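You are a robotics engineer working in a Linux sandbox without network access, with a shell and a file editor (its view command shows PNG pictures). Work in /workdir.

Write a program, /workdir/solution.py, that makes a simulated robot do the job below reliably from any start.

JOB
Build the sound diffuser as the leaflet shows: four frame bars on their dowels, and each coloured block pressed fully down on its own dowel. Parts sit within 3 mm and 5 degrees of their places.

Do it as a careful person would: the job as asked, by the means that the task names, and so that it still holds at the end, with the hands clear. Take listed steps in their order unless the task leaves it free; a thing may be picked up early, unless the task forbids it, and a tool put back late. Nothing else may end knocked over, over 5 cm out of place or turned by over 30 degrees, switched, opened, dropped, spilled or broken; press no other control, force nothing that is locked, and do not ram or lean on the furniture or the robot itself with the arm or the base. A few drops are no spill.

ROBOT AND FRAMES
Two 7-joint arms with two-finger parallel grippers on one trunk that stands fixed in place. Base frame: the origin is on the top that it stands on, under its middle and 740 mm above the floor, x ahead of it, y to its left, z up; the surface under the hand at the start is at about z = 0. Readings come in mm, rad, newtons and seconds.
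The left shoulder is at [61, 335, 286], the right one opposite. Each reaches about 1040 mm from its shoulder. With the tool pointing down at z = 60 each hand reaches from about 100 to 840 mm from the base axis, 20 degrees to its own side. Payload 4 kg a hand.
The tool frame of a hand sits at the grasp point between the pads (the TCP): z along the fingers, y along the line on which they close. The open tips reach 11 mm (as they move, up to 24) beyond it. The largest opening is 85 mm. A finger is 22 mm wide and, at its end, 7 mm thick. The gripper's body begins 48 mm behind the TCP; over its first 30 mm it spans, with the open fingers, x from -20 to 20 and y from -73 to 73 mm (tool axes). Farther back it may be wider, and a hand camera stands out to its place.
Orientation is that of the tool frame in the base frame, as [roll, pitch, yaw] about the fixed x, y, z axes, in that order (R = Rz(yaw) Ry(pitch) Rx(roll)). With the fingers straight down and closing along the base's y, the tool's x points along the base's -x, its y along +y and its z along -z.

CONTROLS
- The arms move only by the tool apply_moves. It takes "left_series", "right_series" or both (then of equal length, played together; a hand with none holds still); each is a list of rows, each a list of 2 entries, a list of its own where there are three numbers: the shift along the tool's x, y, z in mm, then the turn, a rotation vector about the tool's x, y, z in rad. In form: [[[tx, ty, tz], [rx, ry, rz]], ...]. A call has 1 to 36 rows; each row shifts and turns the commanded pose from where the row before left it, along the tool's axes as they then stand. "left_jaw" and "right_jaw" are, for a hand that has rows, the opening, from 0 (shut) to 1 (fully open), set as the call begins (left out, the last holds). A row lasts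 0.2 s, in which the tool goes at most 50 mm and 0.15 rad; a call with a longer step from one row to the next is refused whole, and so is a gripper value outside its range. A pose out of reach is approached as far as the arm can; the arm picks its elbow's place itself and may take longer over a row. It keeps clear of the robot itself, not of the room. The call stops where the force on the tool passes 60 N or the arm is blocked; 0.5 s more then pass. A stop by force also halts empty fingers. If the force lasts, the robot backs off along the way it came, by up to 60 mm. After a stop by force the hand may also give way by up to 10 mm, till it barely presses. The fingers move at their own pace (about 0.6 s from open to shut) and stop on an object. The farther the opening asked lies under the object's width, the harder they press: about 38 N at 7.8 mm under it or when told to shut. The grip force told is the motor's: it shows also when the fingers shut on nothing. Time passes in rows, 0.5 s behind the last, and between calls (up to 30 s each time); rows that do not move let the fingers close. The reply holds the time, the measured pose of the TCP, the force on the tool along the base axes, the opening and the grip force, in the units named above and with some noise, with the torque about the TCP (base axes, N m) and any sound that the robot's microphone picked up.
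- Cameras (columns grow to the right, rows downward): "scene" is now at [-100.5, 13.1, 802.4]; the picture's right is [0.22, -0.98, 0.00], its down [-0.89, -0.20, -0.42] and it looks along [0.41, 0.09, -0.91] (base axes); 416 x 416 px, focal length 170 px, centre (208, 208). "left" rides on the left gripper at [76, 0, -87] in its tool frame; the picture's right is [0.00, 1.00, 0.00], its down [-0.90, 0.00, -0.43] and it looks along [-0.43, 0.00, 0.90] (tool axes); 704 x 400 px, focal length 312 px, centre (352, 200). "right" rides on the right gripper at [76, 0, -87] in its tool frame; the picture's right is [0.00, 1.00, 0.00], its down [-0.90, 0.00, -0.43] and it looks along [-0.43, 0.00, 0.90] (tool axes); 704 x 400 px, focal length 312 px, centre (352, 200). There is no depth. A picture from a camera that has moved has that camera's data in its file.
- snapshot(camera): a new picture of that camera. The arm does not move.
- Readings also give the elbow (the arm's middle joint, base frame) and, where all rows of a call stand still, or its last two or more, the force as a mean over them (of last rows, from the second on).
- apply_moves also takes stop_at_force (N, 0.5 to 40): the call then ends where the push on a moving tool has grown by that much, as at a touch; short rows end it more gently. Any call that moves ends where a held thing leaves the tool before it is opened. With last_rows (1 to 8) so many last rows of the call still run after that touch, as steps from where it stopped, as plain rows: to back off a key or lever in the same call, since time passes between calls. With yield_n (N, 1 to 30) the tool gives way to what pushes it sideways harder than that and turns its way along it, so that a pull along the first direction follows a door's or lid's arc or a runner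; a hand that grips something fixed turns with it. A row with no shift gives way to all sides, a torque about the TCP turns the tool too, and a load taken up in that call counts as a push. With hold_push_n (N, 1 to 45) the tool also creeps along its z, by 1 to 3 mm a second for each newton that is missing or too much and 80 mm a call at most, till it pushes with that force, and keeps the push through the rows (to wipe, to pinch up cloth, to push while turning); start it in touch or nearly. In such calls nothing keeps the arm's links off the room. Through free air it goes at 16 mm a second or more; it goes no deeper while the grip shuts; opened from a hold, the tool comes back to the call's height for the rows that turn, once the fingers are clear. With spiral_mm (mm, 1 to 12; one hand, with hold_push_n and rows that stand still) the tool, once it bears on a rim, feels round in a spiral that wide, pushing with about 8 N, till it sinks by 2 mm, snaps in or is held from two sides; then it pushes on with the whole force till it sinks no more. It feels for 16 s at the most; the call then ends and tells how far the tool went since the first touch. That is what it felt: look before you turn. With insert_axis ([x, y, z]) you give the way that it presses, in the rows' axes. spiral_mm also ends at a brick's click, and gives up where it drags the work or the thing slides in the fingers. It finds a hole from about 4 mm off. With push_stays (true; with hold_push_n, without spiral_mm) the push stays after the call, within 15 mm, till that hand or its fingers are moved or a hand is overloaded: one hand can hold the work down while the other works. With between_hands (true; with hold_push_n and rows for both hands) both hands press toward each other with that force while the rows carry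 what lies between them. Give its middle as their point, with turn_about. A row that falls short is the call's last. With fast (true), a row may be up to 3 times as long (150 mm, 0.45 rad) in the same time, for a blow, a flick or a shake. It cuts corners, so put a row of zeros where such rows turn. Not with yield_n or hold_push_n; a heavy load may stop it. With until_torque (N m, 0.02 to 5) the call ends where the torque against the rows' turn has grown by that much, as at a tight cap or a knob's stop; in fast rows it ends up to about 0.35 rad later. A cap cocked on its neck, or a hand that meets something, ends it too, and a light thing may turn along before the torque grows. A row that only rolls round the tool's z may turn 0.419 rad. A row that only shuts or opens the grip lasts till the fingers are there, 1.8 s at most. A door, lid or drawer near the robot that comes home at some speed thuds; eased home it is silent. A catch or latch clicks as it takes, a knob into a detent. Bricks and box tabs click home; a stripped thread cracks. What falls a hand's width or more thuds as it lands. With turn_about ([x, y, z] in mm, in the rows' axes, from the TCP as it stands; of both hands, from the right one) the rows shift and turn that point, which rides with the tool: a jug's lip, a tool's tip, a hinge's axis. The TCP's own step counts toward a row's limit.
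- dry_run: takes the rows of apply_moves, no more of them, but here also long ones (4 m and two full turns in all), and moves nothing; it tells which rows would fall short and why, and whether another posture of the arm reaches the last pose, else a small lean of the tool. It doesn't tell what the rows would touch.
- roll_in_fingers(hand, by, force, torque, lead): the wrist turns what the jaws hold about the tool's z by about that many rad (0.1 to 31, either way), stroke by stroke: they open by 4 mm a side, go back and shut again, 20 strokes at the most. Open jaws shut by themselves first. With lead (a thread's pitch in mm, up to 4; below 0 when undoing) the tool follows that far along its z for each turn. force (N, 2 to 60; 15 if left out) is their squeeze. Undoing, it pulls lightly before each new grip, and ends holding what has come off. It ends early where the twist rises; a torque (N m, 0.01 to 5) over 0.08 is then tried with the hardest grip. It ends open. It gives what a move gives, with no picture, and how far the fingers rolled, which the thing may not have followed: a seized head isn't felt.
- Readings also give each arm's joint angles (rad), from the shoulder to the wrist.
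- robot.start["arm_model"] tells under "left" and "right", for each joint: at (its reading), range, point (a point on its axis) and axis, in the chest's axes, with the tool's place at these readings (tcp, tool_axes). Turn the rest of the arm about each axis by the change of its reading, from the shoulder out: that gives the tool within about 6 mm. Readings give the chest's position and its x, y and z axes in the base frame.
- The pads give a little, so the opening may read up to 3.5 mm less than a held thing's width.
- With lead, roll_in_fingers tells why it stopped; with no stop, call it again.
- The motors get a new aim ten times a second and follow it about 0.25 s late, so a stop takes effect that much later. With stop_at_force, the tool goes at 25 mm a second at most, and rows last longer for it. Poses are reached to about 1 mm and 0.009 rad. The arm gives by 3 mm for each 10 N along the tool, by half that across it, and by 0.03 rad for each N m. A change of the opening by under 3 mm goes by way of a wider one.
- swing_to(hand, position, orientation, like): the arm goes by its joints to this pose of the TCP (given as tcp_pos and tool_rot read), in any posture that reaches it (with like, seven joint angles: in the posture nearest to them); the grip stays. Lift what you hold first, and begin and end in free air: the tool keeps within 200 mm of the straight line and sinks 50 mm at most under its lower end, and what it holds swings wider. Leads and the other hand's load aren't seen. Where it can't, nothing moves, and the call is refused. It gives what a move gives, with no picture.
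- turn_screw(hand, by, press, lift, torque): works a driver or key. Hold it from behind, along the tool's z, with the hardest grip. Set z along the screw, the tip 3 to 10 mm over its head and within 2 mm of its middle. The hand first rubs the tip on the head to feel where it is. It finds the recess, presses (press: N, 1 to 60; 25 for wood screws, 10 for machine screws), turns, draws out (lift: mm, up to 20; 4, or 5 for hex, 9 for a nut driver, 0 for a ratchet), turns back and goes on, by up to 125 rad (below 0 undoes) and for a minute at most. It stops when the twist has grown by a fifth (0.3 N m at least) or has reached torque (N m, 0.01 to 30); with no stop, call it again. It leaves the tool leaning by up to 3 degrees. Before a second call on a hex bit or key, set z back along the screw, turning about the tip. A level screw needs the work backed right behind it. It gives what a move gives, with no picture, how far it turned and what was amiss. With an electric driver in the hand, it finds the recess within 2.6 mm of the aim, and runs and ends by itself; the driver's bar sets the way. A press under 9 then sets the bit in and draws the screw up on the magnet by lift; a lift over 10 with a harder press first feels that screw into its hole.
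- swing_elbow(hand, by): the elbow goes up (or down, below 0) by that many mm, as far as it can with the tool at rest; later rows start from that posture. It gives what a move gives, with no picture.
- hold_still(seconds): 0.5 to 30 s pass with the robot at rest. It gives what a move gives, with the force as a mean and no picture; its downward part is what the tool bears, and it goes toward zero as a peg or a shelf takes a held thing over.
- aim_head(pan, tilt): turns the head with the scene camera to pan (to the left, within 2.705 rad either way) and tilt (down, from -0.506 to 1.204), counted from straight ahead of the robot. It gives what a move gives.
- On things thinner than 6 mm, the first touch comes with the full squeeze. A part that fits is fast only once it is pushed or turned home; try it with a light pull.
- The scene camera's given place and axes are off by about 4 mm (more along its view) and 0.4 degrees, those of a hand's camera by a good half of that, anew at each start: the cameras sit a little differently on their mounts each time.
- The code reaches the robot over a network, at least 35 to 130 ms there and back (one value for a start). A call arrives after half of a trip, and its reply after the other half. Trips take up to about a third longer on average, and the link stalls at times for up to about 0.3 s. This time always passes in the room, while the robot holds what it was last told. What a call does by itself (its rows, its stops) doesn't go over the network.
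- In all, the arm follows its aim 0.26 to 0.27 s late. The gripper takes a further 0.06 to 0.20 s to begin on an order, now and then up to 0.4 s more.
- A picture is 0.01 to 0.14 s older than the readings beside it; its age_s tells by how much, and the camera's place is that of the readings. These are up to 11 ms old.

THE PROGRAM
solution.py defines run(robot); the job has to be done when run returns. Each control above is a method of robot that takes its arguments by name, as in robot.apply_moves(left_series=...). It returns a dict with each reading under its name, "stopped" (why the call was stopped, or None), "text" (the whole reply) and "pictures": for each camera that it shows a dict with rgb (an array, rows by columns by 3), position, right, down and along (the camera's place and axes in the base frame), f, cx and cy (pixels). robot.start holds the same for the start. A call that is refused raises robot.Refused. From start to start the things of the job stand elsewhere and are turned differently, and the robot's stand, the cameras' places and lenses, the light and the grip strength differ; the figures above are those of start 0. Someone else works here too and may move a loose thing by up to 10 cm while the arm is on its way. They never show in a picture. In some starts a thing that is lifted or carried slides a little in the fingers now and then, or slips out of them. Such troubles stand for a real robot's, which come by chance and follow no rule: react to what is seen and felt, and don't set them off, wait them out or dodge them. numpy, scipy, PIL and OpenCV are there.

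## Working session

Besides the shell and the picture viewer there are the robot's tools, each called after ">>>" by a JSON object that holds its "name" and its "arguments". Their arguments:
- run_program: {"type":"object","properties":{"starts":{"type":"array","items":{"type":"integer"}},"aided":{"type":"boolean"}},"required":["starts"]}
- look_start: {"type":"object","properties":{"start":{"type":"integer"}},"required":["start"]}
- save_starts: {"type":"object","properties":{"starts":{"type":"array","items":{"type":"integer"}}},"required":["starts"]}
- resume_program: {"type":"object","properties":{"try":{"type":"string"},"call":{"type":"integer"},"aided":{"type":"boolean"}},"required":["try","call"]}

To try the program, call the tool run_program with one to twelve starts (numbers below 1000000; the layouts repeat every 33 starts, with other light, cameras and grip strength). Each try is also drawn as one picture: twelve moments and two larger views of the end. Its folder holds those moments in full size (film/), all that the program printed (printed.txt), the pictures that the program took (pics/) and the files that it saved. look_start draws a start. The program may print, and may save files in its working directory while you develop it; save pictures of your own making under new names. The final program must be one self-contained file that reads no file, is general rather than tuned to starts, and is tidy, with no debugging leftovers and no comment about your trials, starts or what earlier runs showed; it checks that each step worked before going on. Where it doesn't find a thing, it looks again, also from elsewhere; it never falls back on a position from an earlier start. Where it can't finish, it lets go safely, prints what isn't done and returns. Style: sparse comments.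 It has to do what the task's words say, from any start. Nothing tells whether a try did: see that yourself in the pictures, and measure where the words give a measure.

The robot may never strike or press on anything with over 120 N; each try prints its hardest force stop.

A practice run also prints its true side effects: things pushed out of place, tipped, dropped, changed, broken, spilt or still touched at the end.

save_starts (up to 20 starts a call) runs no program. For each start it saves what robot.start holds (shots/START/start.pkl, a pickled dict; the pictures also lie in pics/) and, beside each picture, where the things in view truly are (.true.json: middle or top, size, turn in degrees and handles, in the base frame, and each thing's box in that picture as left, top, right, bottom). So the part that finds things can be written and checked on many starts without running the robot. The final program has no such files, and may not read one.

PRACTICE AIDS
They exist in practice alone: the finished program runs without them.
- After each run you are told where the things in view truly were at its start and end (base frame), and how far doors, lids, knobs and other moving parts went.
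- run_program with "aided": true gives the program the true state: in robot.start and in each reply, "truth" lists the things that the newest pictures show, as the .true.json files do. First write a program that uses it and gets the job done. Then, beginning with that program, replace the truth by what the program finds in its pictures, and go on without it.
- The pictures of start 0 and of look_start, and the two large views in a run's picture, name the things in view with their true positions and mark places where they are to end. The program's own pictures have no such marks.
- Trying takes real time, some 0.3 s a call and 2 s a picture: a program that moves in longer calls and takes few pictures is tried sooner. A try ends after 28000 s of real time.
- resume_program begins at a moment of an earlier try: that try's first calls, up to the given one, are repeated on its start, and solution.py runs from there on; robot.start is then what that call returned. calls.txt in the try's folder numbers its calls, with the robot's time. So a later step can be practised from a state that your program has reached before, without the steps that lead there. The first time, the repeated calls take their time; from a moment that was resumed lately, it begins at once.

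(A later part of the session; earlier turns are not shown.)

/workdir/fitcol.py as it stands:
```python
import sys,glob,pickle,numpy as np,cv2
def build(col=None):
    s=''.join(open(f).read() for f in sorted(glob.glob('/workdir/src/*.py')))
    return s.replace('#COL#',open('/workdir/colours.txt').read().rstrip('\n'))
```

```bash
cd /workdir && wc -l src/*.py && cat src/g_job.py
```

```text
  217 src/a_geom.py
  125 src/b_view.py
  169 src/c_find.py
  248 src/d_scene.py
  307 src/e_plan.py
  186 src/f_rig.py
  649 src/g_job.py
 1901 total


SURVEY = ((300, 370, 0, 0), (480, 350, 0, 0), (400, 90, PI, 0), (250, 90, PI, 0.3))
SURVEY_SHIFTS = ((0, 0, 0), (30, -50, -40), (-10, 50, -70))
BARE_BOARD = Shape([PLATE], [hole for bar in PLACES[:4] for hole in holes(bar)])
BOARD_FREEDOM = (20, 20, 1.5, 0.004, 0.004, 0.5)
SEAT_FREEDOM = (1, 1, 3, 0.02, 0.02, 0.01)


class Bench:
    """What is known about the things on the table, and the ways of looking that keep it up to date."""

    def __init__(self, rig):
        self.rig = rig
        self.board, self.clutter, self.filled, self.loose, self.leaflets = None, None, [], [], []
        self.overview, self.latest = [], []
        self.faint = []  # Parts that were seen poorly.
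        self.unsure, self.guessed = [], []  # Parts whose holes are still to be sought, or were sought in vain.
        self.shifts = {hand: itertools.cycle(SURVEY_SHIFTS) for hand in HANDS}

    def placed(self, box):
        return box.at(self.board @ box.T)

    def built(self):
        return [self.placed(box) for box in assembly(self.filled).boxes]

    def others(self, *parts):
        return [p for p in self.loose if p not in parts]

    def obstacles(self, *parts, clutter=False, give=0):
        """All things but these parts, each with the margin to keep from it. give lessens that of the ground."""
        dowels = [Box(self.board @ pose((x, y, 25)), (7, 7, 10)) for x, y, _ in assembly(self.filled).dowels]
        plate, *seated = self.built()
        return ([(box, 1 - give) for box in (TABLE, plate)] + [(box, 1) for box in seated + dowels]
                + [(part, 2.5) for part in self.others(*parts)] + [(box, 8) for box in self.leaflets]
                + [(self.clutter, 0)] * bool(clutter or self.clutter.height))

    def mind_height(self):
        self.rig.safe_height = max(SAFE_HEIGHT, *(box.top + 30 for box in self.loose + self.built()))

    def open_places(self):
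        return [i for i in range(len(PLACES)) if i not in self.filled]

    def missing(self):
        known = [p.kind for p in (*self.loose, self.rig.held) if p]
        counts = {kind: sum(PLACES[i].kind == kind for i in self.open_places()) - known.count(kind) for kind in STEPS}
        return {kind: count for kind, count in counts.items() if count > 0}

    def scan(self, hand):
        """Pictures of the hand's side of the table, from other spots each time."""
        self.rig.use(hand)
        side, (dx, dy, dz) = np.sign(SHOULDER[hand][1]), next(self.shifts[hand])
        views = [self.rig.look_from(pointing(x + dx, 50 + side * (y + dy), 420 + dz, PI - side * turn, tilt))
                 for x, y, turn, tilt in SURVEY]
        if self.rig.cameras[hand].table is None:
            self.rig.cameras[hand].table = table_colour(views)
        return views

    def calibrate(self):
        """Learns from the bare board how the camera sits on its mount, and which way round the board lies."""
        camera, views = self.rig.cameras[self.rig.hand], []
        if (T := find_board(self.overview)) is not None:
            views = self.rig.look_round(T[:2, 3], (210, 170, 210), (2.2, 0.7, -0.9))
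            T = find_board(views, area=around(T[:2, 3], 260))
        if T is None:
            return False
        T = refine(T, BARE_BOARD, views, reaches=(8, 6, 4, 2.9, 2, 1.5), camera=camera)[0]
        T, margin = orient_board(T, views, ())
        T, support, _ = refine(T, assembly([]), views, reaches=(2, 1.5, 1, 1), camera=camera)
        note("calibrated", T[:2, 3], math.degrees(yaw_of(T)), margin, support, camera.error[:3, 3])  #D
        if margin < 0.4 or support < 0.75:
            camera.error = np.eye(4)
            return False
        self.board = T
        self.overview += views
        return True

    def survey(self):
        waiting = list(HANDS)
        for hand in HANDS * 3:
            if hand in waiting:
                self.overview += self.scan(hand)
                if self.calibrate():
                    waiting.remove(hand)
        if waiting:
            raise Setback("the board was not made out")
        self.leaflets = find_leaflets(self.overview)
        found = find_parts(self.overview, self.missing(), self.built(), self.leaflets)
        note("found", len(found), sorted((round(m, 2), p.kind) for p, m in found.items())[:3])  #D
        self.clutter = Clutter(self.overview, [*found, *self.built()])
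        self.loose = [part for part in found if not self.doubt(part)]
        if self.missing():
            self.look_again(self.board[:3, 3])

    def doubt(self, part):
        """Pieces of the other things on the table may look a little like parts."""
        return 0.25 * (self.clutter.across(part.middle) < 0)

    def looks(self, point):
        """Pictures from round the point, round the board, over the whole table and round the faint parts."""
        rig = self.rig
        yield rig.look_round(point)
        if np.linalg.norm((point - self.board[:3, 3])[:2]) > 80:
            yield rig.look_round(self.board[:3, 3])
        for hand in [rig.hand] if rig.held else sorted(HANDS, key=lambda h: h != rig.hand):
            yield self.scan(hand)
        for part in self.faint[:2]:
            rig.use(rig.hand if rig.held else min(HANDS, key=lambda h: np.linalg.norm(SHOULDER[h] - part.middle)))
            yield rig.look_round(part.middle)

    def look_again(self, point):
        """Looks, beginning at the point, till no part is missing or faint."""
        self.latest = []
        for views in self.looks(point):
            self.latest += views
            self.update(point)
            if not (self.missing() or self.faint):
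                break

    def update(self, point):
        """Brings all that the latest pictures show up to date. Something may have fallen near the point."""
        views, self.loose = self.latest, self.others(*self.faint)
        self.update_board(views)
        for part in list(self.loose):
            blockers = self.others(part) + self.built()
            if in_sight(part, views, blockers):
                fitted, match = fit_part(part, views, blockers, rim=0.5)
                part.T = fitted.T
                if match < 0.33:
                    note("gone", part.kind, part.middle, match)  #D
                    self.loose.remove(part)
        known = self.loose + self.built()
        near = known + [Box(pose((*point[:2], 0)), (160, 160, 30))]
        found = find_parts(views, self.missing(), known, self.leaflets, near, self.doubt)
        note("refound", [(p.kind, p.middle.round(), p.T[2, :3].round(2), round(m, 2)) for p, m in found.items()], self.missing())  #D
        self.loose += found
        self.unsure += found
        self.faint = [part for part, match in found.items() if match < SURE_MATCH or not in_sight(part, views, known)]
        self.mind_height()

    def update_board(self, views):
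        shape = assembly(self.filled)
        T, support, count = refine(self.board, shape, views, self.loose, reaches=(2.9, 2, 1.5, 1.5))
        if support < 0.7 and (found := find_board(views, self.filled, around(self.board[:2, 3], 260))) is not None:
            found = flat(*found[:3, 3], yaw_of(self.board) + wrap(yaw_of(found) - yaw_of(self.board), PI / 2))
            if not self.filled:
                found = orient_board(found, views, self.loose)[0]
            fit = refine(found, shape, views)
            T, support, count = max((T, support, count), fit, key=lambda f: f[1] * min(f[2], 300))
        note("update board", T[:2, 3], math.degrees(yaw_of(T)), support, count)  #D
        if support > 0.6 and count > 100:
            self.board = T

    def track_board(self, view, *blockers):
        """The board as this picture shows it, which takes in the arm's errors of height and lean."""
        fits = [refine(self.board, assembly(self.filled), [view], [*self.loose, *blockers], BOARD_FREEDOM, reaches)
                for reaches in ((2.9, 2.5, 2, 1.2, 1), (5, 4, 2.9, 2, 1.2, 1))]
        T, support, count = max(fits, key=lambda fit: fit[1])
        note("  board", (inv(self.board) @ T)[:3, 3], math.degrees(yaw_of(inv(self.board) @ T)), support, count)  #D
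        if support < 0.6 or count < 40:
            raise Setback("the board is not where it was")
        self.board = flat(*T[:2, 3], 0, yaw_of(T))
        return T

    def track_held(self, view):
        held, support = fit_held(self.rig.held, view, self.built() + self.loose)
        if support > 0.5:
            self.rig.held = held

    def track_part(self, part, view):
        if view.eye[2] < 1.5 * part.top:  # A level view does not tell how far off a tall part stands.
            return
        fitted, match = fit_part(part, [view], self.others(part) + self.built(), (6, 4, 2.5, 1.5, 1), rim=0)
        note("  part", fitted.middle - part.middle, math.degrees(angle(fitted.T, part.T)), match)  #D
        if match < 0.35:
            raise Setback(f"the {part.kind} part is not where it was")
        part.T = fitted.T

    def is_seated(self, index, views, board):
        """Whether the pictures show the part down on its place; None if they hardly show it."""
        place = PLACES[index].at(board @ PLACES[index].T)
        blockers = self.loose + [self.placed(PLACES[i]) for i in self.filled if i != index]
        fits = [refine(raised(place.T, lift), plain(place), views, blockers, SEAT_FREEDOM, (3, 2, 1.2, 1))
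                for lift in (0, 9)]
        T, support, count = fits[int(fits[1][1] - fits[0][1] > max(0.05, 6 / max(fits[0][2], 1)))]
        off = np.linalg.norm(holes(place.at(T)) - holes(place), axis=1).max()
        note("  seated", index, T[:3, 3] - place.middle, off, support, fits[1][1], count)  #D
        return None if count < 20 else bool(support > 0.5 and off < 4.5)

    def confirm(self, index):
        """Looks at a part that has just been let go on its place, a second time from elsewhere if in doubt."""
        view = self.rig.look()
        if self.is_seated(index, [view], self.track_board(view, self.placed(PLACES[index]))):
            return True
        views = self.rig.look_round(self.board[:3, 3], (230, 230, 230))
        self.update_board(views)
        return self.is_seated(index, views, self.board)

    def inspect(self):
        """Looks the whole assembly over and reopens the places whose parts are twice seen not to sit."""
        views, doubted = [], self.filled
        for turns in ((1.7, 0, -1.7), (-2.2, -0.85, 0.85)):
            if doubted:
                views += self.rig.look_round(self.board[:3, 3], (230, 230, 230), turns)
                self.update_board(views)
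                doubted = [i for i in doubted if self.is_seated(i, views, self.board) is False]
        self.filled = [i for i in self.filled if i not in doubted]

    def find_holes(self, part):
        """Finds out on which side a part that was found anew has its holes."""
        rig, blockers, options = self.rig, self.others(part) + self.built(), sides(part)
        for tries_left in range(4, -1, -1):
            marks, seen = np.transpose([hole_mark(side, self.latest, blockers) for side in options])
            unseen = [side for side, weight in zip(options, seen) if weight < 0.5]
            note("  holes", part.kind, np.array([side.T[2, 2] for side in options]), marks, seen)  #D
            if marks.max() > 0.1 or len(unseen) < 2 or not tries_left:
                break
            hand, tool = self.vantage(unseen, blockers)
            if hand is None:
                break
            rig.use(hand)
            self.latest.append(rig.look_from(tool))
            part.T = fit_part(part, self.latest, blockers, (2, 1.5))[0].T
            options = sides(part)
        if marks.max() <= 0.1 and len(unseen) > 1:
            self.guessed.append(part)
        part.T = options[int(np.argmax(marks + [0.003 * side.T[2, 2] for side in options]))].T

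    def vantage(self, options, blockers):
        """The hand and the pose from which the holes would show best in these poses of a part."""
        view, best = copy.copy(self.latest[-1]), (0.2, None, None)
        z = self.rig.safe_height + 20
        for hand, side, turn in itertools.product(HANDS, np.arange(12) * PI / 6, (-2.2, -1.1, 0, 1.1, 2.2)):
            tool = overlook(hand, options[0].middle + (140 * math.cos(side), 140 * math.sin(side), 0), z, turn)
            view.given = tool @ view.camera.mount
            if reach_slack(hand, tool) > 0 and all(gap(view.given, old.given) > 20 for old in self.latest):
                worth = sum(min(0.7, hole_sight(option, view, blockers).sum()) for option in options)
                best = max(best, (worth - 0.15 * (hand != self.rig.hand), hand, tool), key=lambda b: b[0])
        return best[1:]

    def free_spots(self, part):
        """Bare spots of the table with room round them, as (cost, x, y)."""
        grid = ground_grid(((100, 520), (-400, 500)))
        room = np.minimum(self.clutter.across(grid) - 14, 110)
        for box in self.others(part) + self.built() + self.leaflets + COLUMNS + [HEAD_POLE]:
            room = np.minimum(room, np.min([box.distance(grid + (0, 0, z)) for z in (10, 60)], 0))
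        room -= 0.05 * np.linalg.norm(grid - (330, 50, 0), axis=-1)
        spots = []
        for _ in range(8):
            cell = np.unravel_index(room.argmax(), room.shape)
            spots.append((max(0, 80 - room[cell]) / 25, *grid[cell][:2]))
            room[np.linalg.norm(grid - grid[cell], axis=-1) < 70] = -100
        return spots


PATIENCE = 40
GIVE = 2.5
SIGHT_BIAS = np.array([0.5, 0, 0])
TAPS = [(2.0, PI * k / 1.5) for k in (0, 1, 2, 0.5, 1.5, 2.5)] + [(3.4, PI * (k + 0.5) / 3) for k in range(6)]


class Job:
    def __init__(self, robot):
        self.rig = Rig(robot)
        self.bench = Bench(self.rig)
        self.banned, self.missed, self.regrip, self.idle = [], [], False, 0

    def board_targets(self, part):
        """The open places of the part's kind over which nothing lies, in each of its turns."""
        bench, targets = self.bench, []
        for i in bench.open_places():
            place = bench.placed(PLACES[i])
            shaft = Box(raised(place.T, 60), place.size + (0, 0, 120))
            if place.kind == part.kind and not any(overlap(p, shaft) for p in bench.others(part)):
                targets += [Target(T, i, 1.5 * self.missed.count(i)) for T in turns(place)]
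        return [target for target in targets if on_dowel(part, target.T)] or targets

    def table_targets(self, part, flips, ahead=True):
        """Poses on free spots from which the part needs that many flips."""
        obstacles = [(box, 8) for box, _ in self.bench.obstacles(part, clutter=True) if box is not TABLE]
        targets, look_ahead = [], functools.partial(self.onward_cost, part) if ahead else None
        for (cost, x, y), stance, yaw in itertools.product(self.bench.free_spots(part), STANCES, np.arange(8) * PI / 4):
< truncated lines 292-346 >
...f this move of the part."""
        bench, loose = self.bench, self.bench.loose
        near = sorted(bench.others(part), key=lambda p: part.distance(p.middle))

        def works_without(count):
            bench.loose = [part] + near[count:]
            plan = move(part)
            bench.loose = loose
            return plan is not None

        if not (depth and near and works_without(len(near))):
            return None
        blocker = next(p for count, p in enumerate(near, 1) if works_without(count))
        return self.put_aside(blocker) or self.make_room(blocker, self.put_aside, depth - 1)

    def moves(self, kind):
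        """The moves that would bring the leaflet's step on, the most direct first; None where there is none."""
        due = [p for p in self.bench.loose if p.kind == kind]
        yield self.carry_on([p for p in self.bench.loose if not rests(p) or p.top > SAFE_HEIGHT], kind)
        yield self.carry_on(due, kind)
        yield from map(self.push, due)
        for part in due:
            yield self.make_room(part, lambda p: self.carry_on([p], kind) or self.push(p))
        yield from (self.push(part, self.may_topple) for part in due)

    def choose_drop(self, kind):
        """Where the part that is already in the hand goes."""
        rig = self.rig
        part = rig.held.at(rig.tool @ rig.held.T)
        options = [self.board_targets(part)] * (part.kind == kind and not self.regrip)
        options += [self.table_targets(part, flips, ahead) for ahead in (True, False) for flips in range(3)]
        for give, targets in itertools.product((GIVE, 10 * GIVE), options):
            obstacles = self.bench.obstacles(clutter=True, give=give)
            if (drop := best_drop(rig.hand, rig.held, targets, obstacles)) and (give == GIVE or drop[1].place is None):
                return Plan(drop[0], rig.hand, part, rig.tool, 0, drop[1])
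        raise Setback(f"there is no room to put the {part.kind} part down")

    def choose_pick(self, kind):
        """The best move that the robot's own check finds within reach."""
        rig, bench = self.rig, self.bench
        while bench.unsure:
            if (part := bench.unsure.pop()) in bench.loose:
                bench.find_holes(part)
        for _ in range(8):
            if not (plan := next(filter(None, self.moves(kind)), None)):
                break
            rig.use(plan.hand)
            first, second = (hover(tool, plan.held, rig.safe_height) for tool in (plan.pick, plan.drop))
            self.banned.append((plan.hand, plan.pick))
            if rig.can_follow([*route(rig.hand, rig.aim, first, None, rig.safe_height), plan.pick, first,
                               *route(rig.hand, first, second, plan.held, rig.safe_height), plan.drop]):
                return plan
            note("BANNED")  #D
        self.banned, bench.clutter.height = [], 0.0
        self.idle += PATIENCE // 5
        raise Setback(f"no {kind} part can be taken")

    def blocked(self):
        self.bench.clutter.feel(carry(self.rig.tool, hand_points(round(self.rig.read("width")), 0)))
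        return Setback("the fingers met something on the way down")

    def grasp(self, plan):
        rig, bench, part = self.rig, self.bench, plan.part
        rig.travel(rig.over(backed_off(plan.pick, 45), 10), opening=grip_width(plan.held) + plan.room)
        bench.track_part(part, rig.look())
        rig.move(backed_off(part.T @ inv(plan.held.T), 45))
        bench.track_part(part, rig.look())
        grasp = part.T @ inv(plan.held.T)
        rig.move(backed_off(grasp, 36))
        if not rig.bring((0, 0, 0), grasp[:3, 3], stop_at_force=5):
            if gap(rig.tool, grasp) > 4:
                raise self.blocked()
            rig.move(raised(rig.aim, 1.5))
        rig.set_jaws(0)
        rig.held = part.at(squared(inv(rig.tool) @ part.T))
        if not rig.holds():
            rig.held = None
            rig.set_jaws(rig.read("width") + 2 * plan.room)
            raise Setback(f"the fingers did not close on the {part.kind} part")
        bench.loose.remove(part)
        bench.faint = [other for other in bench.faint if other is not part]
        self.banned.pop()
        self.regrip = False

    def lift(self, plan):
        rig = self.rig
        if not rests(plan.part) and not rig.move(backed_off(rig.aim, 15), stop_at_force=6):
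            rig.check_hold()
            self.release()
            raise Setback(f"the {plan.part.kind} part is stuck")
        rig.rise()
        rig.check_hold()

    def sight(self, plan):
        """Looks at the held part and the board. Gives the tool pose that seats the part, and the seat."""
        rig, bench, place = self.rig, self.bench, PLACES[plan.place]
        rig.check_hold()
        view = rig.look()
        bench.track_held(view)
        board = bench.track_board(view, rig.held.at(view.tool @ rig.held.T))
        seat = carry(board, holes(place).mean(0)) - view.tool[:3, :3] @ SIGHT_BIAS
        target = min(turns(bench.placed(place)), key=lambda T: angle(T, plan.target))
        tool = level(target @ inv(rig.held.T))
        tool = pose(seat - carry(tool, holes(rig.held).mean(0))) @ tool
        if angle(rig.held.T, plan.held.T) + gap(rig.held.T, plan.held.T) / 60 > 0.07:
            cramped = pose_cost(rig.hand, tool, rig.held, RELEASE_ROOM, bench.obstacles(give=GIVE)) == math.inf
            if cramped or grip_depth(rig.held) < 8:
                self.regrip = True
                raise Setback(f"the {place.kind} part has slid too far in the fingers")
        return tool, seat

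    def height(self, seat):
        return carry(self.rig.tool, holes(self.rig.held).mean(0))[2] - seat[2]

    def tap(self, spot):
        """Taps the part down round a spot that it bears on. Gives the shift at which it sinks in, or None."""
        rig, foot = self.rig, holes(self.rig.held).mean(0)
        spot = spot + (0, 0, self.height(spot))
        for radius, turn in [(0, 0)] + TAPS:
            shift = np.array([radius * math.cos(turn), radius * math.sin(turn), 0])
            above = rig.placing(foot, spot + shift + (0, 0, 3))
            rig.move(raised(rig.aim, max(0, (above - rig.aim)[2, 3])), above, raised(above, -9), step=3)
            rig.check_hold()
            note("  tap", shift, self.height(spot), rig.read("wrist_force"))  #D
            if self.height(spot) < -3 and rig.read("wrist_force")[2] < 9:
                return shift
        return None

    def lower(self, place, seat):
        """Lowers the part from just over its neighbours. Tells whether it has got onto its dowel."""
        rig, foot = self.rig, holes(self.rig.held).mean(0)
        entry, away = way_in(place, self.bench.filled)
        away = self.bench.board[:3, :3] @ away
        for lift in (10, 6, 3):
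            if not rig.bring(foot, seat + away + (0, 0, entry + lift), stop_at_force=8):
                return False
        note("  off", carry(rig.tool, foot) - seat - away - (0, 0, entry + 3))  #D
        rig.heard = ""
        stages = [away + (0, 0, 13)] + [np.array([0, 0, 12])] * int(away.any()) + [np.array([0, 0, 3])]
        for _ in range(4):
            while rig.bring(foot, seat + stages[0], stop_at_force=8) and len(stages) > 1:
                stages.pop(0)
            rig.check_hold()
            note("  down", self.height(seat), rig.heard, rig.read("wrist_force"))  #D
            if self.height(seat) < 6.5 or "snap" in rig.heard:
                return True
            if self.height(seat) > entry + 5 or (shift := self.tap(seat + stages[0])) is None:
                break
            seat = seat + shift
            stages = [stage for stage in stages if stage[2] < self.height(seat)] or stages[-1:]
        return False

    def lies_flat(self, place):
        """Presses on a bar over each of its dowels with the shut fingers. Tells whether it is down at both."""
        rig = self.rig
        for spot in holes(place) + (0, 0, place.size[2]):
            costs = {hand: 4 * (hand != rig.hand) for hand in HANDS}
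            if touch := best_touch(spot, heading(rig.aim)[0], self.bench.obstacles(give=GIVE), costs):
                hand, tool = touch
                rig.use(hand)
                rig.travel(rig.over(tool), opening=0)
                rig.move(raised(tool, 16))
                rig.move(raised(tool, -5), stop_at_force=8)
                height = tip_height(rig.tool) - spot[2]
                note("  felt", hand, height, rig.read("wrist_force"), heading(tool))  #D
                rig.rise()
                if height > 3:
                    return False
        return True

    def press(self, index, seat):
        """Presses the part home, lets go and makes sure that it sits."""
        rig, bench, kind, snapped = self.rig, self.bench, PLACES[index].kind, False
        for push in (7, 7, 9, 10):
            rig.move(raised(rig.aim, rig.measured()[2, 3] - push - rig.aim[2, 3]), step=3)
            note("  press", self.height(seat), rig.heard, rig.read("wrist_force"), rig.read("moment"))  #D
            snapped = "snap" in rig.heard and self.height(seat) < 2.5
            home = (snapped or kind == "bar" and self.height(seat) < 2.5) and rig.read("wrist_force")[2] > 8
            if home or self.height(seat) < -5 or not rig.holds():
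                break
        rig.move(raised(rig.aim, rig.measured()[2, 3] - 0.5 - rig.aim[2, 3]), step=4)
        note("  RESID", rig.hand, rig.held.kind, rig.tool[:3, :3].T @ (carry(rig.tool, holes(rig.held).mean(0)) - seat), 0, rig.read("wrist_force"))  #D
        self.release()
        if not (snapped or bench.confirm(index)) or kind == "bar" and not self.lies_flat(bench.placed(PLACES[index])):
            raise Setback(f"the {kind} part does not sit")
        bench.filled.append(index)

    def insert(self, plan):
        rig, place = self.rig, PLACES[plan.place]
        entry = way_in(place, self.bench.filled)[0]
        rig.travel(rig.over(plan.drop))
        goal, seat = self.sight(plan)
        for _ in range(2):
            rig.move(raised(goal, entry + 22))
            goal, seat = self.sight(plan)
            if angle(goal, rig.tool) > 0.009:
                rig.move(raised(goal, entry + 14))
            if self.lower(place, seat):
                return self.press(plan.place, seat)
            rig.move(raised(rig.aim, goal[2, 3] + entry + 14 - rig.aim[2, 3]), step=10)
        self.regrip = True
        self.missed.append(plan.place)
        raise Setback(f"the {place.kind} part did not go onto its dowel")

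    def release(self):
        self.rig.set_jaws(grip_width(self.rig.held) + RELEASE_ROOM)
        self.rig.held = None
        self.rig.rise()

    def set_aside(self, plan):
        rig, bench = self.rig, self.bench
        rig.travel(rig.over(plan.drop))
        bench.track_held(rig.look())
        goal = level(plan.target @ inv(rig.held.T))
        rig.move(raised(goal, 30))
        rig.move(raised(goal, -25), step=3, stop_at_force=3)
        rig.check_hold()
        part = plan.part.at(plan.target)
        bench.loose.append(part)
        bench.mind_height()
        self.release()
        bench.latest = [rig.look()]
        bench.track_part(part, bench.latest[0])
        if self.regrip or plan.part in bench.guessed:
            bench.unsure.append(part)
        if self.regrip:
            bench.look_again(bench.board[:3, 3])

    def shove(self, plan):
        rig, bench, part = self.rig, self.bench, plan.part
        back = pose(SHOVE_ROOM * (plan.pick - plan.drop)[:3, 3] / gap(plan.pick, plan.drop))
        rig.travel(rig.over(plan.pick), opening=0)
        bench.track_part(part, rig.look())
        start = back @ part.T @ inv(plan.held.T)
        rig.move(raised(start, 100))
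        if not rig.move(start, stop_at_force=5):
            raise self.blocked()
        rig.move(plan.drop, stop_at_force=6)
        part.T = pose((rig.tool - plan.pick)[:3, 3] * (1, 1, 0)) @ part.T
        rig.move(back @ rig.aim)
        rig.rise()
        bench.look_again(part.middle)

    def advance(self):
        """One move toward the end of the leaflet's current step."""
        rig, bench = self.rig, self.bench
        bench.mind_height()
        kind, holding = PLACES[bench.open_places()[0]].kind, rig.held is not None
        plan = self.choose_drop(kind) if holding else self.choose_pick(kind)
        note("PLAN", plan.part.kind + "(push)" * isinstance(plan, Shove), plan.hand, plan.part.middle.round(), plan.place, plan.target[:3, 3].round(), round(plan.cost, 1), heading(plan.pick), heading(plan.drop), plan.held.middle, plan.room, "ON DOWEL" * int(plan.needs_push_only))  #D
        if isinstance(plan, Shove):
            return self.shove(plan)
        if not holding:
            self.grasp(plan)
            if plan.needs_push_only:
                rig.heard = ""
                return self.press(plan.place, holes(bench.placed(PLACES[plan.place])).mean(0))
            self.lift(plan)
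        return self.set_aside(plan) if plan.place is None else self.insert(plan)

    def clear_hand(self):
        """Lifts the hand clear of the parts, empty unless it holds its part properly."""
        rig = self.rig
        if rig.held and not rig.holds():
            rig.held = None
            rig.set_jaws(rig.read("width") + RELEASE_ROOM)
        rig.rise()

    def build(self):
        """Works till all parts are seen to sit. Gives up once many moves in a row bring no progress."""
        rig, bench = self.rig, self.bench
        rig.begin()
        bench.survey()
        most, trouble = 0, None
        while self.idle < PATIENCE:
            try:
                if trouble:
                    trouble = None
                    self.clear_hand()
                    bench.look_again(rig.tool[:3, 3])
                if bench.open_places():
                    self.advance()
                else:
                    bench.inspect()
                    if not bench.open_places():
                        return
                    raise Setback("a part does not sit")
            except (Setback, ValueError) as why:
                note("SETBACK", why)  #D
                print("Looking again:", why)
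                trouble = why
            most, self.idle = (len(bench.filled), 0) if len(bench.filled) > most else (most, self.idle + 1)
        raise trouble or Setback("no headway was made")

    def let_go(self):
        """Sets down what the hand may still hold."""
        self.clear_hand()
        if self.rig.held:
            self.set_aside(self.choose_drop(None))


def run(robot):
    job = Job(robot)
    inject(job)  #D
    for stage in (job.build, job.let_go, job.rig.park):
        try:
            stage()
        except Exception as why:
            import traceback; traceback.print_exc()  #D
            print("Stopped:", why)
    left = [PLACES[i].kind for i in job.bench.open_places()]
    print("Not fitted: " + ", ".join(left) if left else "All parts are fitted.")
    dump(job)  #D
```

```bash
cd /workdir && cat ed.py mk.py && ls && ls tries 2>/dev/null | tail -20
```

```text
def sub(f,a,b):
    f='/workdir/src/'+f
    s=open(f).read();assert s.count(a)==1,(f,a,s.count(a));open(f,'w').write(s.replace(a,b))
def between(f,a,b,new):
    f='/workdir/src/'+f
    s=open(f).read();assert s.count(a)==1,(f,a,s.count(a));i=s.index(a);j=s.index(b,i+1) if b else len(s);open(f,'w').write(s[:i]+new+s[j:])
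def add(f,t): open('/workdir/src/'+f,'a').write(t)
import sys,re
from fitcol import build
s=build();a=[x for x in sys.argv[1:] if x!='final']+['0','0','0']
if 'final' in sys.argv: s=''.join(l for l in s.splitlines(True) if not l.rstrip().endswith('#D'))
else: s+=open('/workdir/dbg.txt').read().replace('DROP_RATE',a[0]).replace('DROP_MAX',a[1]).replace('DROP_SEED',a[2])
open('/workdir/solution.py','w').write(s)
compile(s,'solution.py','exec');print(len(s.splitlines()),'lines')
ba0.py
chk.py
chkb.py
col0.py
colours.txt
core.py
data
dbg.txt
dev.py
ed.py
fitcol.py
lg.sh
lib0.py
lib1.py
mk.py
mkres.py
mont.py
pics
runs
shots
solution.py
src
start0
t1.py
t10.py
t11.py
t12.py
t13.py
t14.py
t15.py
t16.py
t17.py
t18.py
t19.py
t2.py
t20.py
t21.py
t22.py
t23.py
t24.py
t25.py
t26.py
t27.py
t28.py
t29.py
t3.py
t30.py
t31.py
t32.py
t33.py
t34.py
t4.py
t5.py
t6.py
t7.py
t8.py
t9.py
tmp
truth0.py
vis0.py
```

```bash
cd /workdir && sed -n 288,350p src/g_job.py
```

```text
    def onward_cost(self, part, T):
        """How hard it is to bring the part a step nearer to the board once it stands at T."""
        flips = flips_needed(part.at(T))
        targets = self.table_targets(part, flips - 1, False) if flips else self.board_targets(part)
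        obstacles = self.bench.obstacles(part, clutter=flips > 0)
        if plan := best_plan(part.at(T), targets, obstacles, dict.fromkeys(HANDS, 0)):
            return 0 if flips else plan.cost
        return 8 if flips < flips_needed(part) else math.inf

    def spares_clutter(self, part, T):
        before, after = (self.bench.clutter.distance(box.surface(15)[0]).min() for box in (part, part.at(T)))
        return after >= min(5, before)

    def is_freed(self, part, T):
        """Whether a push to T keeps the part off the clutter and gives the fingers room that they lack now."""
        if not self.spares_clutter(part, T):
            return False
        targets, hands = self.table_targets(part, flips_needed(part), False), dict.fromkeys(HANDS, 0)
        obstacles = self.bench.obstacles(part)
        return (best_plan(part.at(T), targets, obstacles, hands)
                and not best_plan(part, targets, obstacles, hands, self.banned))

    def may_topple(self, part, T):
        return not rests(part) and gap(part.T, T) > 80 and self.spares_clutter(part, T)

    def cheapest(self, parts, targets_for):
        costs = {hand: 0.4 * (hand != self.rig.hand) for hand in sorted(HANDS, key=lambda h: h != self.rig.hand)}
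        best = None
        for part in parts:
            bound = best.cost - 0.1 if best else math.inf
            obstacles = self.bench.obstacles(part, clutter=targets_for != self.board_targets)
            best = best_plan(part, targets_for(part), obstacles, costs, self.banned, bound) or best
        return best

    def push(self, part, check=None):
        check = functools.partial(check or self.is_freed, part)
        return best_shove(part, self.bench.board, self.bench.obstacles(part), self.banned, check)

    def carry_on(self, parts, kind):
        """The best way to carry one of the parts onto the board, else to a better stance or spot."""
        return (self.cheapest([p for p in parts if p.kind == kind and flips_needed(p) == 0], self.board_targets)
                or self.cheapest(parts, lambda p: self.table_targets(p, max(0, flips_needed(p) - 1)))
                or self.cheapest(parts, lambda p: self.table_targets(p, flips_needed(p))))

    def put_aside(self, part):
        return self.cheapest([part], lambda p: self.table_targets(p, flips_needed(p), False)) or self.push(part)

    def make_room(self, part, move, depth=2):
        """A plan that takes away a loose part which stands in the way of this move of the part."""
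        bench, loose = self.bench, self.bench.loose
        near = sorted(bench.others(part), key=lambda p: part.distance(p.middle))

        def works_without(count):
            bench.loose = [part] + near[count:]
            plan = move(part)
            bench.loose = loose
            return plan is not None

        if not (depth and near and works_without(len(near))):
            return None
        blocker = next(p for count, p in enumerate(near, 1) if works_without(count))
        return self.put_aside(blocker) or self.make_room(blocker, self.put_aside, depth - 1)
```

```bash
cd /workdir && cat src/f_rig.py && cat dbg.txt && cat chk.py chkb.py
```

```text
PARK = {"left": pointing(230, 620, 400, PI + 0.8), "right": pointing(230, -620, 400, PI - 0.8)}


class Setback(Exception):
    """A step did not go as planned."""


def steps_along(start, path, step, turn=0.14):
    """The start and the poses after it at which the rows of a move end."""
    poses = [start]
    for goal in path:
        start = poses[-1]
        shift, spin = carry(inv(start), goal[:3, 3]), Rotation.from_matrix((inv(start) @ goal)[:3, :3]).as_rotvec()
        count = math.ceil(max(np.linalg.norm(shift) / step, np.linalg.norm(spin) / turn) - 1e-4)
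        poses += [start @ pose(shift * i / count, spin * i / count) for i in range(1, count + 1)]
    return poses


def rows_between(poses):
    changes = [inv(a) @ b for a, b in zip(poses, poses[1:])]
    return [[T[:3, 3].tolist(), Rotation.from_matrix(T[:3, :3]).as_rotvec().tolist()] for T in changes]


class Rig:
    """The robot, working with one hand at a time while the other is parked."""

    def __init__(self, robot):
        self.robot, self.reading = robot, robot.start
        self.cameras = {hand: Camera(hand) for hand in HANDS}
        self.shift = {hand: np.zeros(3) for hand in HANDS}
        self.hand = self.aim = self.held = None
        self.stops, self.heard, self.safe_height = [], "", SAFE_HEIGHT

    def read(self, name):
        return self.reading[f"{self.hand}_{name}"]

    def measured(self):
        T = pose(self.read("tcp_pos"))
        T[:3, :3] = Rotation.from_euler("xyz", self.read("tool_rot")).as_matrix()
        return T

    @property
    def tool(self):
        """Where the tool is, in the same terms as its camera's pictures."""
        return pose(self.shift[self.hand]) @ self.measured()

    def holds(self):
        return self.held is not None and abs(self.read("width") + 1 - grip_width(self.held)) < 3

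    def check_hold(self):
        if self.held and not self.holds():
            raise Setback(f"the {self.held.kind} part slipped out")

    def begin(self):
        for self.hand in HANDS:
            self.aim = self.measured()
            x, _, z = self.aim[:3, 3]
            self.move(pose((min(450 - x, 0), 0, 400 - z)) @ self.aim, opening=85)
        for self.hand in reversed(HANDS):
            self.swing_home()

    def swing(self, goal):
        """Goes by the joints to this pose, in the arm's usual posture. Tells whether the robot found a way."""
        try:
            self.reading = self.robot.swing_to(
                hand=self.hand, position=goal[:3, 3].tolist(), like=[float(q) for q in joints(self.hand, goal)[0]],
                orientation=Rotation.from_matrix(goal[:3, :3]).as_euler("xyz").tolist())
        except self.robot.Refused as why:  #D
            note("SWING REFUSED", why)  #D
            return False  #D
        except self.robot.Refused:
            return False
        self.aim = self.measured() if self.reading["stopped"] else goal
        note("SWING", self.hand, self.read("joint angles"), self.reading["stopped"])  #D
        return not self.reading["stopped"]

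    def swing_home(self):
        if not self.swing(PARK[self.hand]):
            self.travel(PARK[self.hand])

    def unwind(self):
        """Brings an arm whose wrist has flipped or run out of travel back to its usual posture, high up."""
        self.move(raised(self.aim, max(0, 2 * self.safe_height - self.aim[2, 3])))
        for spot in (self.aim[:3, 3], SHOULDER[self.hand] + (330, 0, 0)):
            if self.swing(overlook(self.hand, spot, 400, 0)):
                break

    def use(self, hand):
        if hand != self.hand:
            self.park()
            self.hand, self.aim = hand, PARK[hand]
        elif self.read("joint angles")[5] < 0:
            self.unwind()

    def park(self):
        if gap(self.aim, PARK[self.hand]) > 1:
            self.move(*route(self.hand, self.aim, PARK[self.hand], None, 2 * SAFE_HEIGHT))
            self.swing_home()

    def move(self, *path, opening=None, step=40, rest=0, **options):
        """Moves straight from pose to pose. Tells whether the arm got there unhindered."""
        poses = steps_along(self.aim, path, step)
        poses += poses[-1:] * rest
        if opening is not None:
            options[self.hand + "_jaw"] = min(1.0, opening / 85)
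        for first in range(0, len(poses) - 1, 36):
            stretch = poses[first:first + 37]
            try:
                self.reading = self.robot.apply_moves(**{self.hand + "_series": rows_between(stretch)}, **options)
            except self.robot.Refused as why:
                raise Setback(f"a move was refused: {why}") from why
            start, self.aim = self.aim, stretch[-1]
            self.heard += str(self.reading.get("heard", ""))
            trace(self, options)  #D
            if "on the row's line" in self.reading["text"] and gap(start, self.aim) > 0.1:
                way = (self.aim - start)[:3, 3] / gap(start, self.aim)
                self.aim = pose(way * ((self.measured() - self.aim)[:3, 3] @ way)) @ self.aim
                return False
            if self.reading["stopped"] or any("out of reach" in key for key in self.reading):
                self.aim = self.measured()
                return False
        if np.linalg.norm(self.read("wrist_force")) < 3:
            self.stops.append((self.measured(), self.aim))
        return True

    def placing(self, point, spot):
        """The aim that brings a point riding with the tool to the spot, allowing for the arm's recent errors."""
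        errors = [carry(got, point) - carry(aim, point) for got, aim in self.stops[-4:]
                  if gap(aim, self.aim) < 25 and angle(aim, self.aim) < 1e-4]
        error = self.shift[self.hand] + (np.mean(errors, 0) if errors else 0)
        return pose(spot - error - carry(self.aim, point)) @ self.aim

    def bring(self, point, spot, **options):
        return self.move(self.placing(point, spot), **options)

    def over(self, tool, least=50):
        return hover(tool, self.held, self.safe_height, least)

    def travel(self, goal, **options):
        for _ in range(2):
            if self.move(*route(self.hand, self.aim, goal, self.held, self.safe_height), **options):
                break
            self.check_hold()
            self.unwind()
        else:
            raise Setback("the arm was held up on its way")
        if gap(self.measured(), goal) > 5 or angle(self.measured(), goal) > 0.025:
            self.aim = self.measured()
            self.move(goal)

    def rise(self):
        if outline(self.aim, self.held)[:, 2].min() < self.safe_height - 5:
            way = [backed_off(self.aim, by) for by in (7, 20, 45)]
            self.move(*way, self.over(way[-1], 0))

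    def set_jaws(self, opening):
        self.move(opening=opening, rest=4)

    def can_follow(self, path):
        try:
            reply = self.robot.dry_run(**{self.hand + "_series": rows_between(steps_along(self.aim, path, 400, 1.0))})
        except self.robot.Refused:
            return True
        if any("fall short" in key for key in reply): note("DRY", reply["text"][:300])  #D
        return not any("fall short" in key for key in reply)

    def look(self):
        picture = self.robot.snapshot(camera=self.hand)["pictures"][self.hand]
        links = arm_links(self.robot.start["arm_model"], self.reading)
        view = View(picture, self.cameras[self.hand], self.read("width"), links)
        self.shift[self.hand] = view.tool[:3, 3] - self.read("tcp_pos")
        keep(self, view)  #D
        return view

    def look_from(self, goal):
        """A picture of the table from this pose, with whatever the hand holds masked out."""
        self.travel(goal, opening=None if self.held else 85)
        view = self.look()
        if self.held:
            view.clear *= 1 - view.cover([self.held.at(view.tool @ self.held.T)], 4)
        return view

    def look_round(self, point, heights=(290, 290, 290), turns=(1.7, 0, -1.7)):
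        return [self.look_from(overlook(self.hand, point, z, turn)) for z, turn in zip(heights, turns)]


import pickle
LOG = None
KEPT = []
np.set_printoptions(precision=2, suppress=True, linewidth=200)


def note(*a):
    global LOG
    LOG = LOG or open("log.txt", "w")
    f = lambda x: round(float(x), 2) if isinstance(x, (float, np.floating)) else tuple(f(y) for y in x) if isinstance(x, tuple) else x
    print(*[f(x) for x in a], file=LOG, flush=True)


def trace(rig, options):
    r = rig.reading
    ex = {k: v for k, v in r.items() if k not in rig.robot.start and "joints allow" not in k and "mean force" not in k and k not in ("truth", "stops so far")}
    goal = rig.aim
    T = rig.measured()
    note("      mv", r["time"], rig.hand[0], goal[:3, 3].round(1), "e", (T[:3, 3] - goal[:3, 3]).round(1), (1000 * Rotation.from_matrix(T[:3, :3] @ goal[:3, :3].T).as_rotvec()).round(),
         "F", rig.read("wrist_force"), "w", rig.read("width"), "q3", rig.read("joint angles")[2], (r["stopped"] or "")[:75], {k: str(v)[:60] for k, v in ex.items() if "stopped" not in k} or "")


def keep(rig, view):
    import sys
    fr = sys._getframe()
    while fr and not isinstance(fr.f_locals.get("self"), (Job, Bench)):
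        fr = fr.f_back
    j = fr.f_locals["self"] if fr else None
    j = getattr(j, "bench", j)
    bx = lambda p: p and (p.T.copy(), p.size, p.kind)
    st = j and dict(board=j.board, filled=list(j.filled), loose=[bx(p) for p in j.loose], held=bx(rig.held), leaflets=[bx(p) for p in j.leaflets])
    KEPT.append(dict(jpg=cv2.imencode(".png", view.rgb)[1], given=view.given, f=view.f, hand=rig.hand, state=st,
                     reading={k: v for k, v in rig.reading.items() if k not in ("pictures", "truth")}))
    note("    pic", len(KEPT) - 1)


def dump(job):
    pickle.dump(dict(views=KEPT, model=job.rig.robot.start["arm_model"], cams={h: (c.error, c.table) for h, c in job.rig.cameras.items()}), open("views.pkl", "wb"))


DROP = DROP_RATE


def inject(job):
    import atexit
    atexit.register(lambda: dump(job))
    rig, rng = job.rig, np.random.default_rng(int(job.rig.robot.start["left_tcp_pos"][0] * 10) + DROP_SEED)
    travel, count = rig.travel, {}

    def dropping(goal, **options):
        if rig.held and rng.random() < DROP and count.get(len(job.bench.filled), 0) < 1 and sum(count.values()) < DROP_MAX:
            count[len(job.bench.filled)] = 1
            poses = steps_along(rig.aim, route(rig.hand, rig.aim, goal, rig.held, rig.safe_height), 40)
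            k = int(rng.integers(1, len(poses)))
            if rng.random() < 0.3:
                k = len(poses) - 1
            note("INJECT", k, len(poses), poses[k][:3, 3])
            print("DROP", rig.held.kind, end=" ")
            if k > 1:
                rig.move(*poses[1:k])
            rig.move(*poses[k:k + 4], opening=grip_width(rig.held) + 12, rest=3)
            rig.check_hold()
        travel(goal, **options)
    rig.travel = dropping
import sys,numpy as np,math
from solution import PLACES,flat,carry,yaw_of
def check(name,line):
    v=[[float(x) for x in p.split()] for p in line.split(';')]
    bx,by,byaw=v[0];best=None
    for k in range(4):
        B=flat(bx,by,0,math.radians(byaw+90*k));rows=[];used=[]
        for x,y,z,a in v[1:]:
            d=[np.linalg.norm(carry(B,p.middle)-(x,y,z)) for p in PLACES];i=int(np.argmin(d));used.append(i)
            rows.append((d[i],abs((a-byaw+45)%90-45)))
        r=np.max(rows,0)
        if best is None or r[0]<best[0][0]:best=(r,len(set(used)),k)
    print(name,'worst mm %.1f deg %.0f'%tuple(best[0]),'distinct places',best[1],'turn',best[2])
for l in sys.stdin:
    if l.strip():check(*l.strip().split(':'))
# chkb.py RUNPREFIX start:x,y,yaw ...: measures the black blocks in the last pictures and draws them
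import sys,glob,json,math,cv2,numpy as np
from solution import *
ims=[]
for a in sys.argv[2:]:
    s,b=a.split(':');x,y,yaw=map(float,b.split(','));d=glob.glob(f'runs/{sys.argv[1]}*_start{s}')[-1]
    F=sorted(glob.glob(d+'/pics/*.png'),key=lambda f:int(f.split('/')[-1].split('_')[0]))[-3:]
    cam=Camera(F[0].split('_')[-1][:-4]);V=[]
    for f in F:
        j=json.load(open(f[:-4]+'.json'));j['rgb']=cv2.imread(f)[...,::-1];V.append(View(j,cam,85,[]))
    B=flat(x,y,0,math.radians(yaw));B,sup,_=refine(B,assembly(list(range(15))),V,reaches=(4,2.9,2,1.5,1),camera=cam)
    out=[]
    for i in (15,16,17):
        p=PLACES[i].at(B@PLACES[i].T);bl=[q.at(B@q.T) for k,q in enumerate(PLACES) if k!=i]
        T,su,n=refine(p.T,plain(p),V,bl,(2,2,4,0.002,0.002,0.05),(4,3,2,1.2,1))
        out.append('%.1fmm %.0fdeg (%.2f)'%(gap(T,p.T),math.degrees(angle(T,p.T)),su))
    print(s,'board support %.2f'%sup,*out)
    v=max(V,key=lambda v:-np.linalg.norm(v.project(B[:3,3]+(0,0,60))-(352,170)));c=v.project(B[:3,3]+(0,0,60)).astype(int);c=np.clip(c,170,(704-170,400-170))
    im=v.rgb[c[1]-170:c[1]+170,c[0]-170:c[0]+170].copy();cv2.putText(im,s,(5,22),0,.7,(255,255,0),2);ims.append(im)
ims+=[ims[0]*0]*(-len(ims)%3)
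cv2.imwrite('tmp/m.png',np.vstack([np.hstack(ims[i:i+3]) for i in range(0,len(ims),3)])[...,::-1])
```

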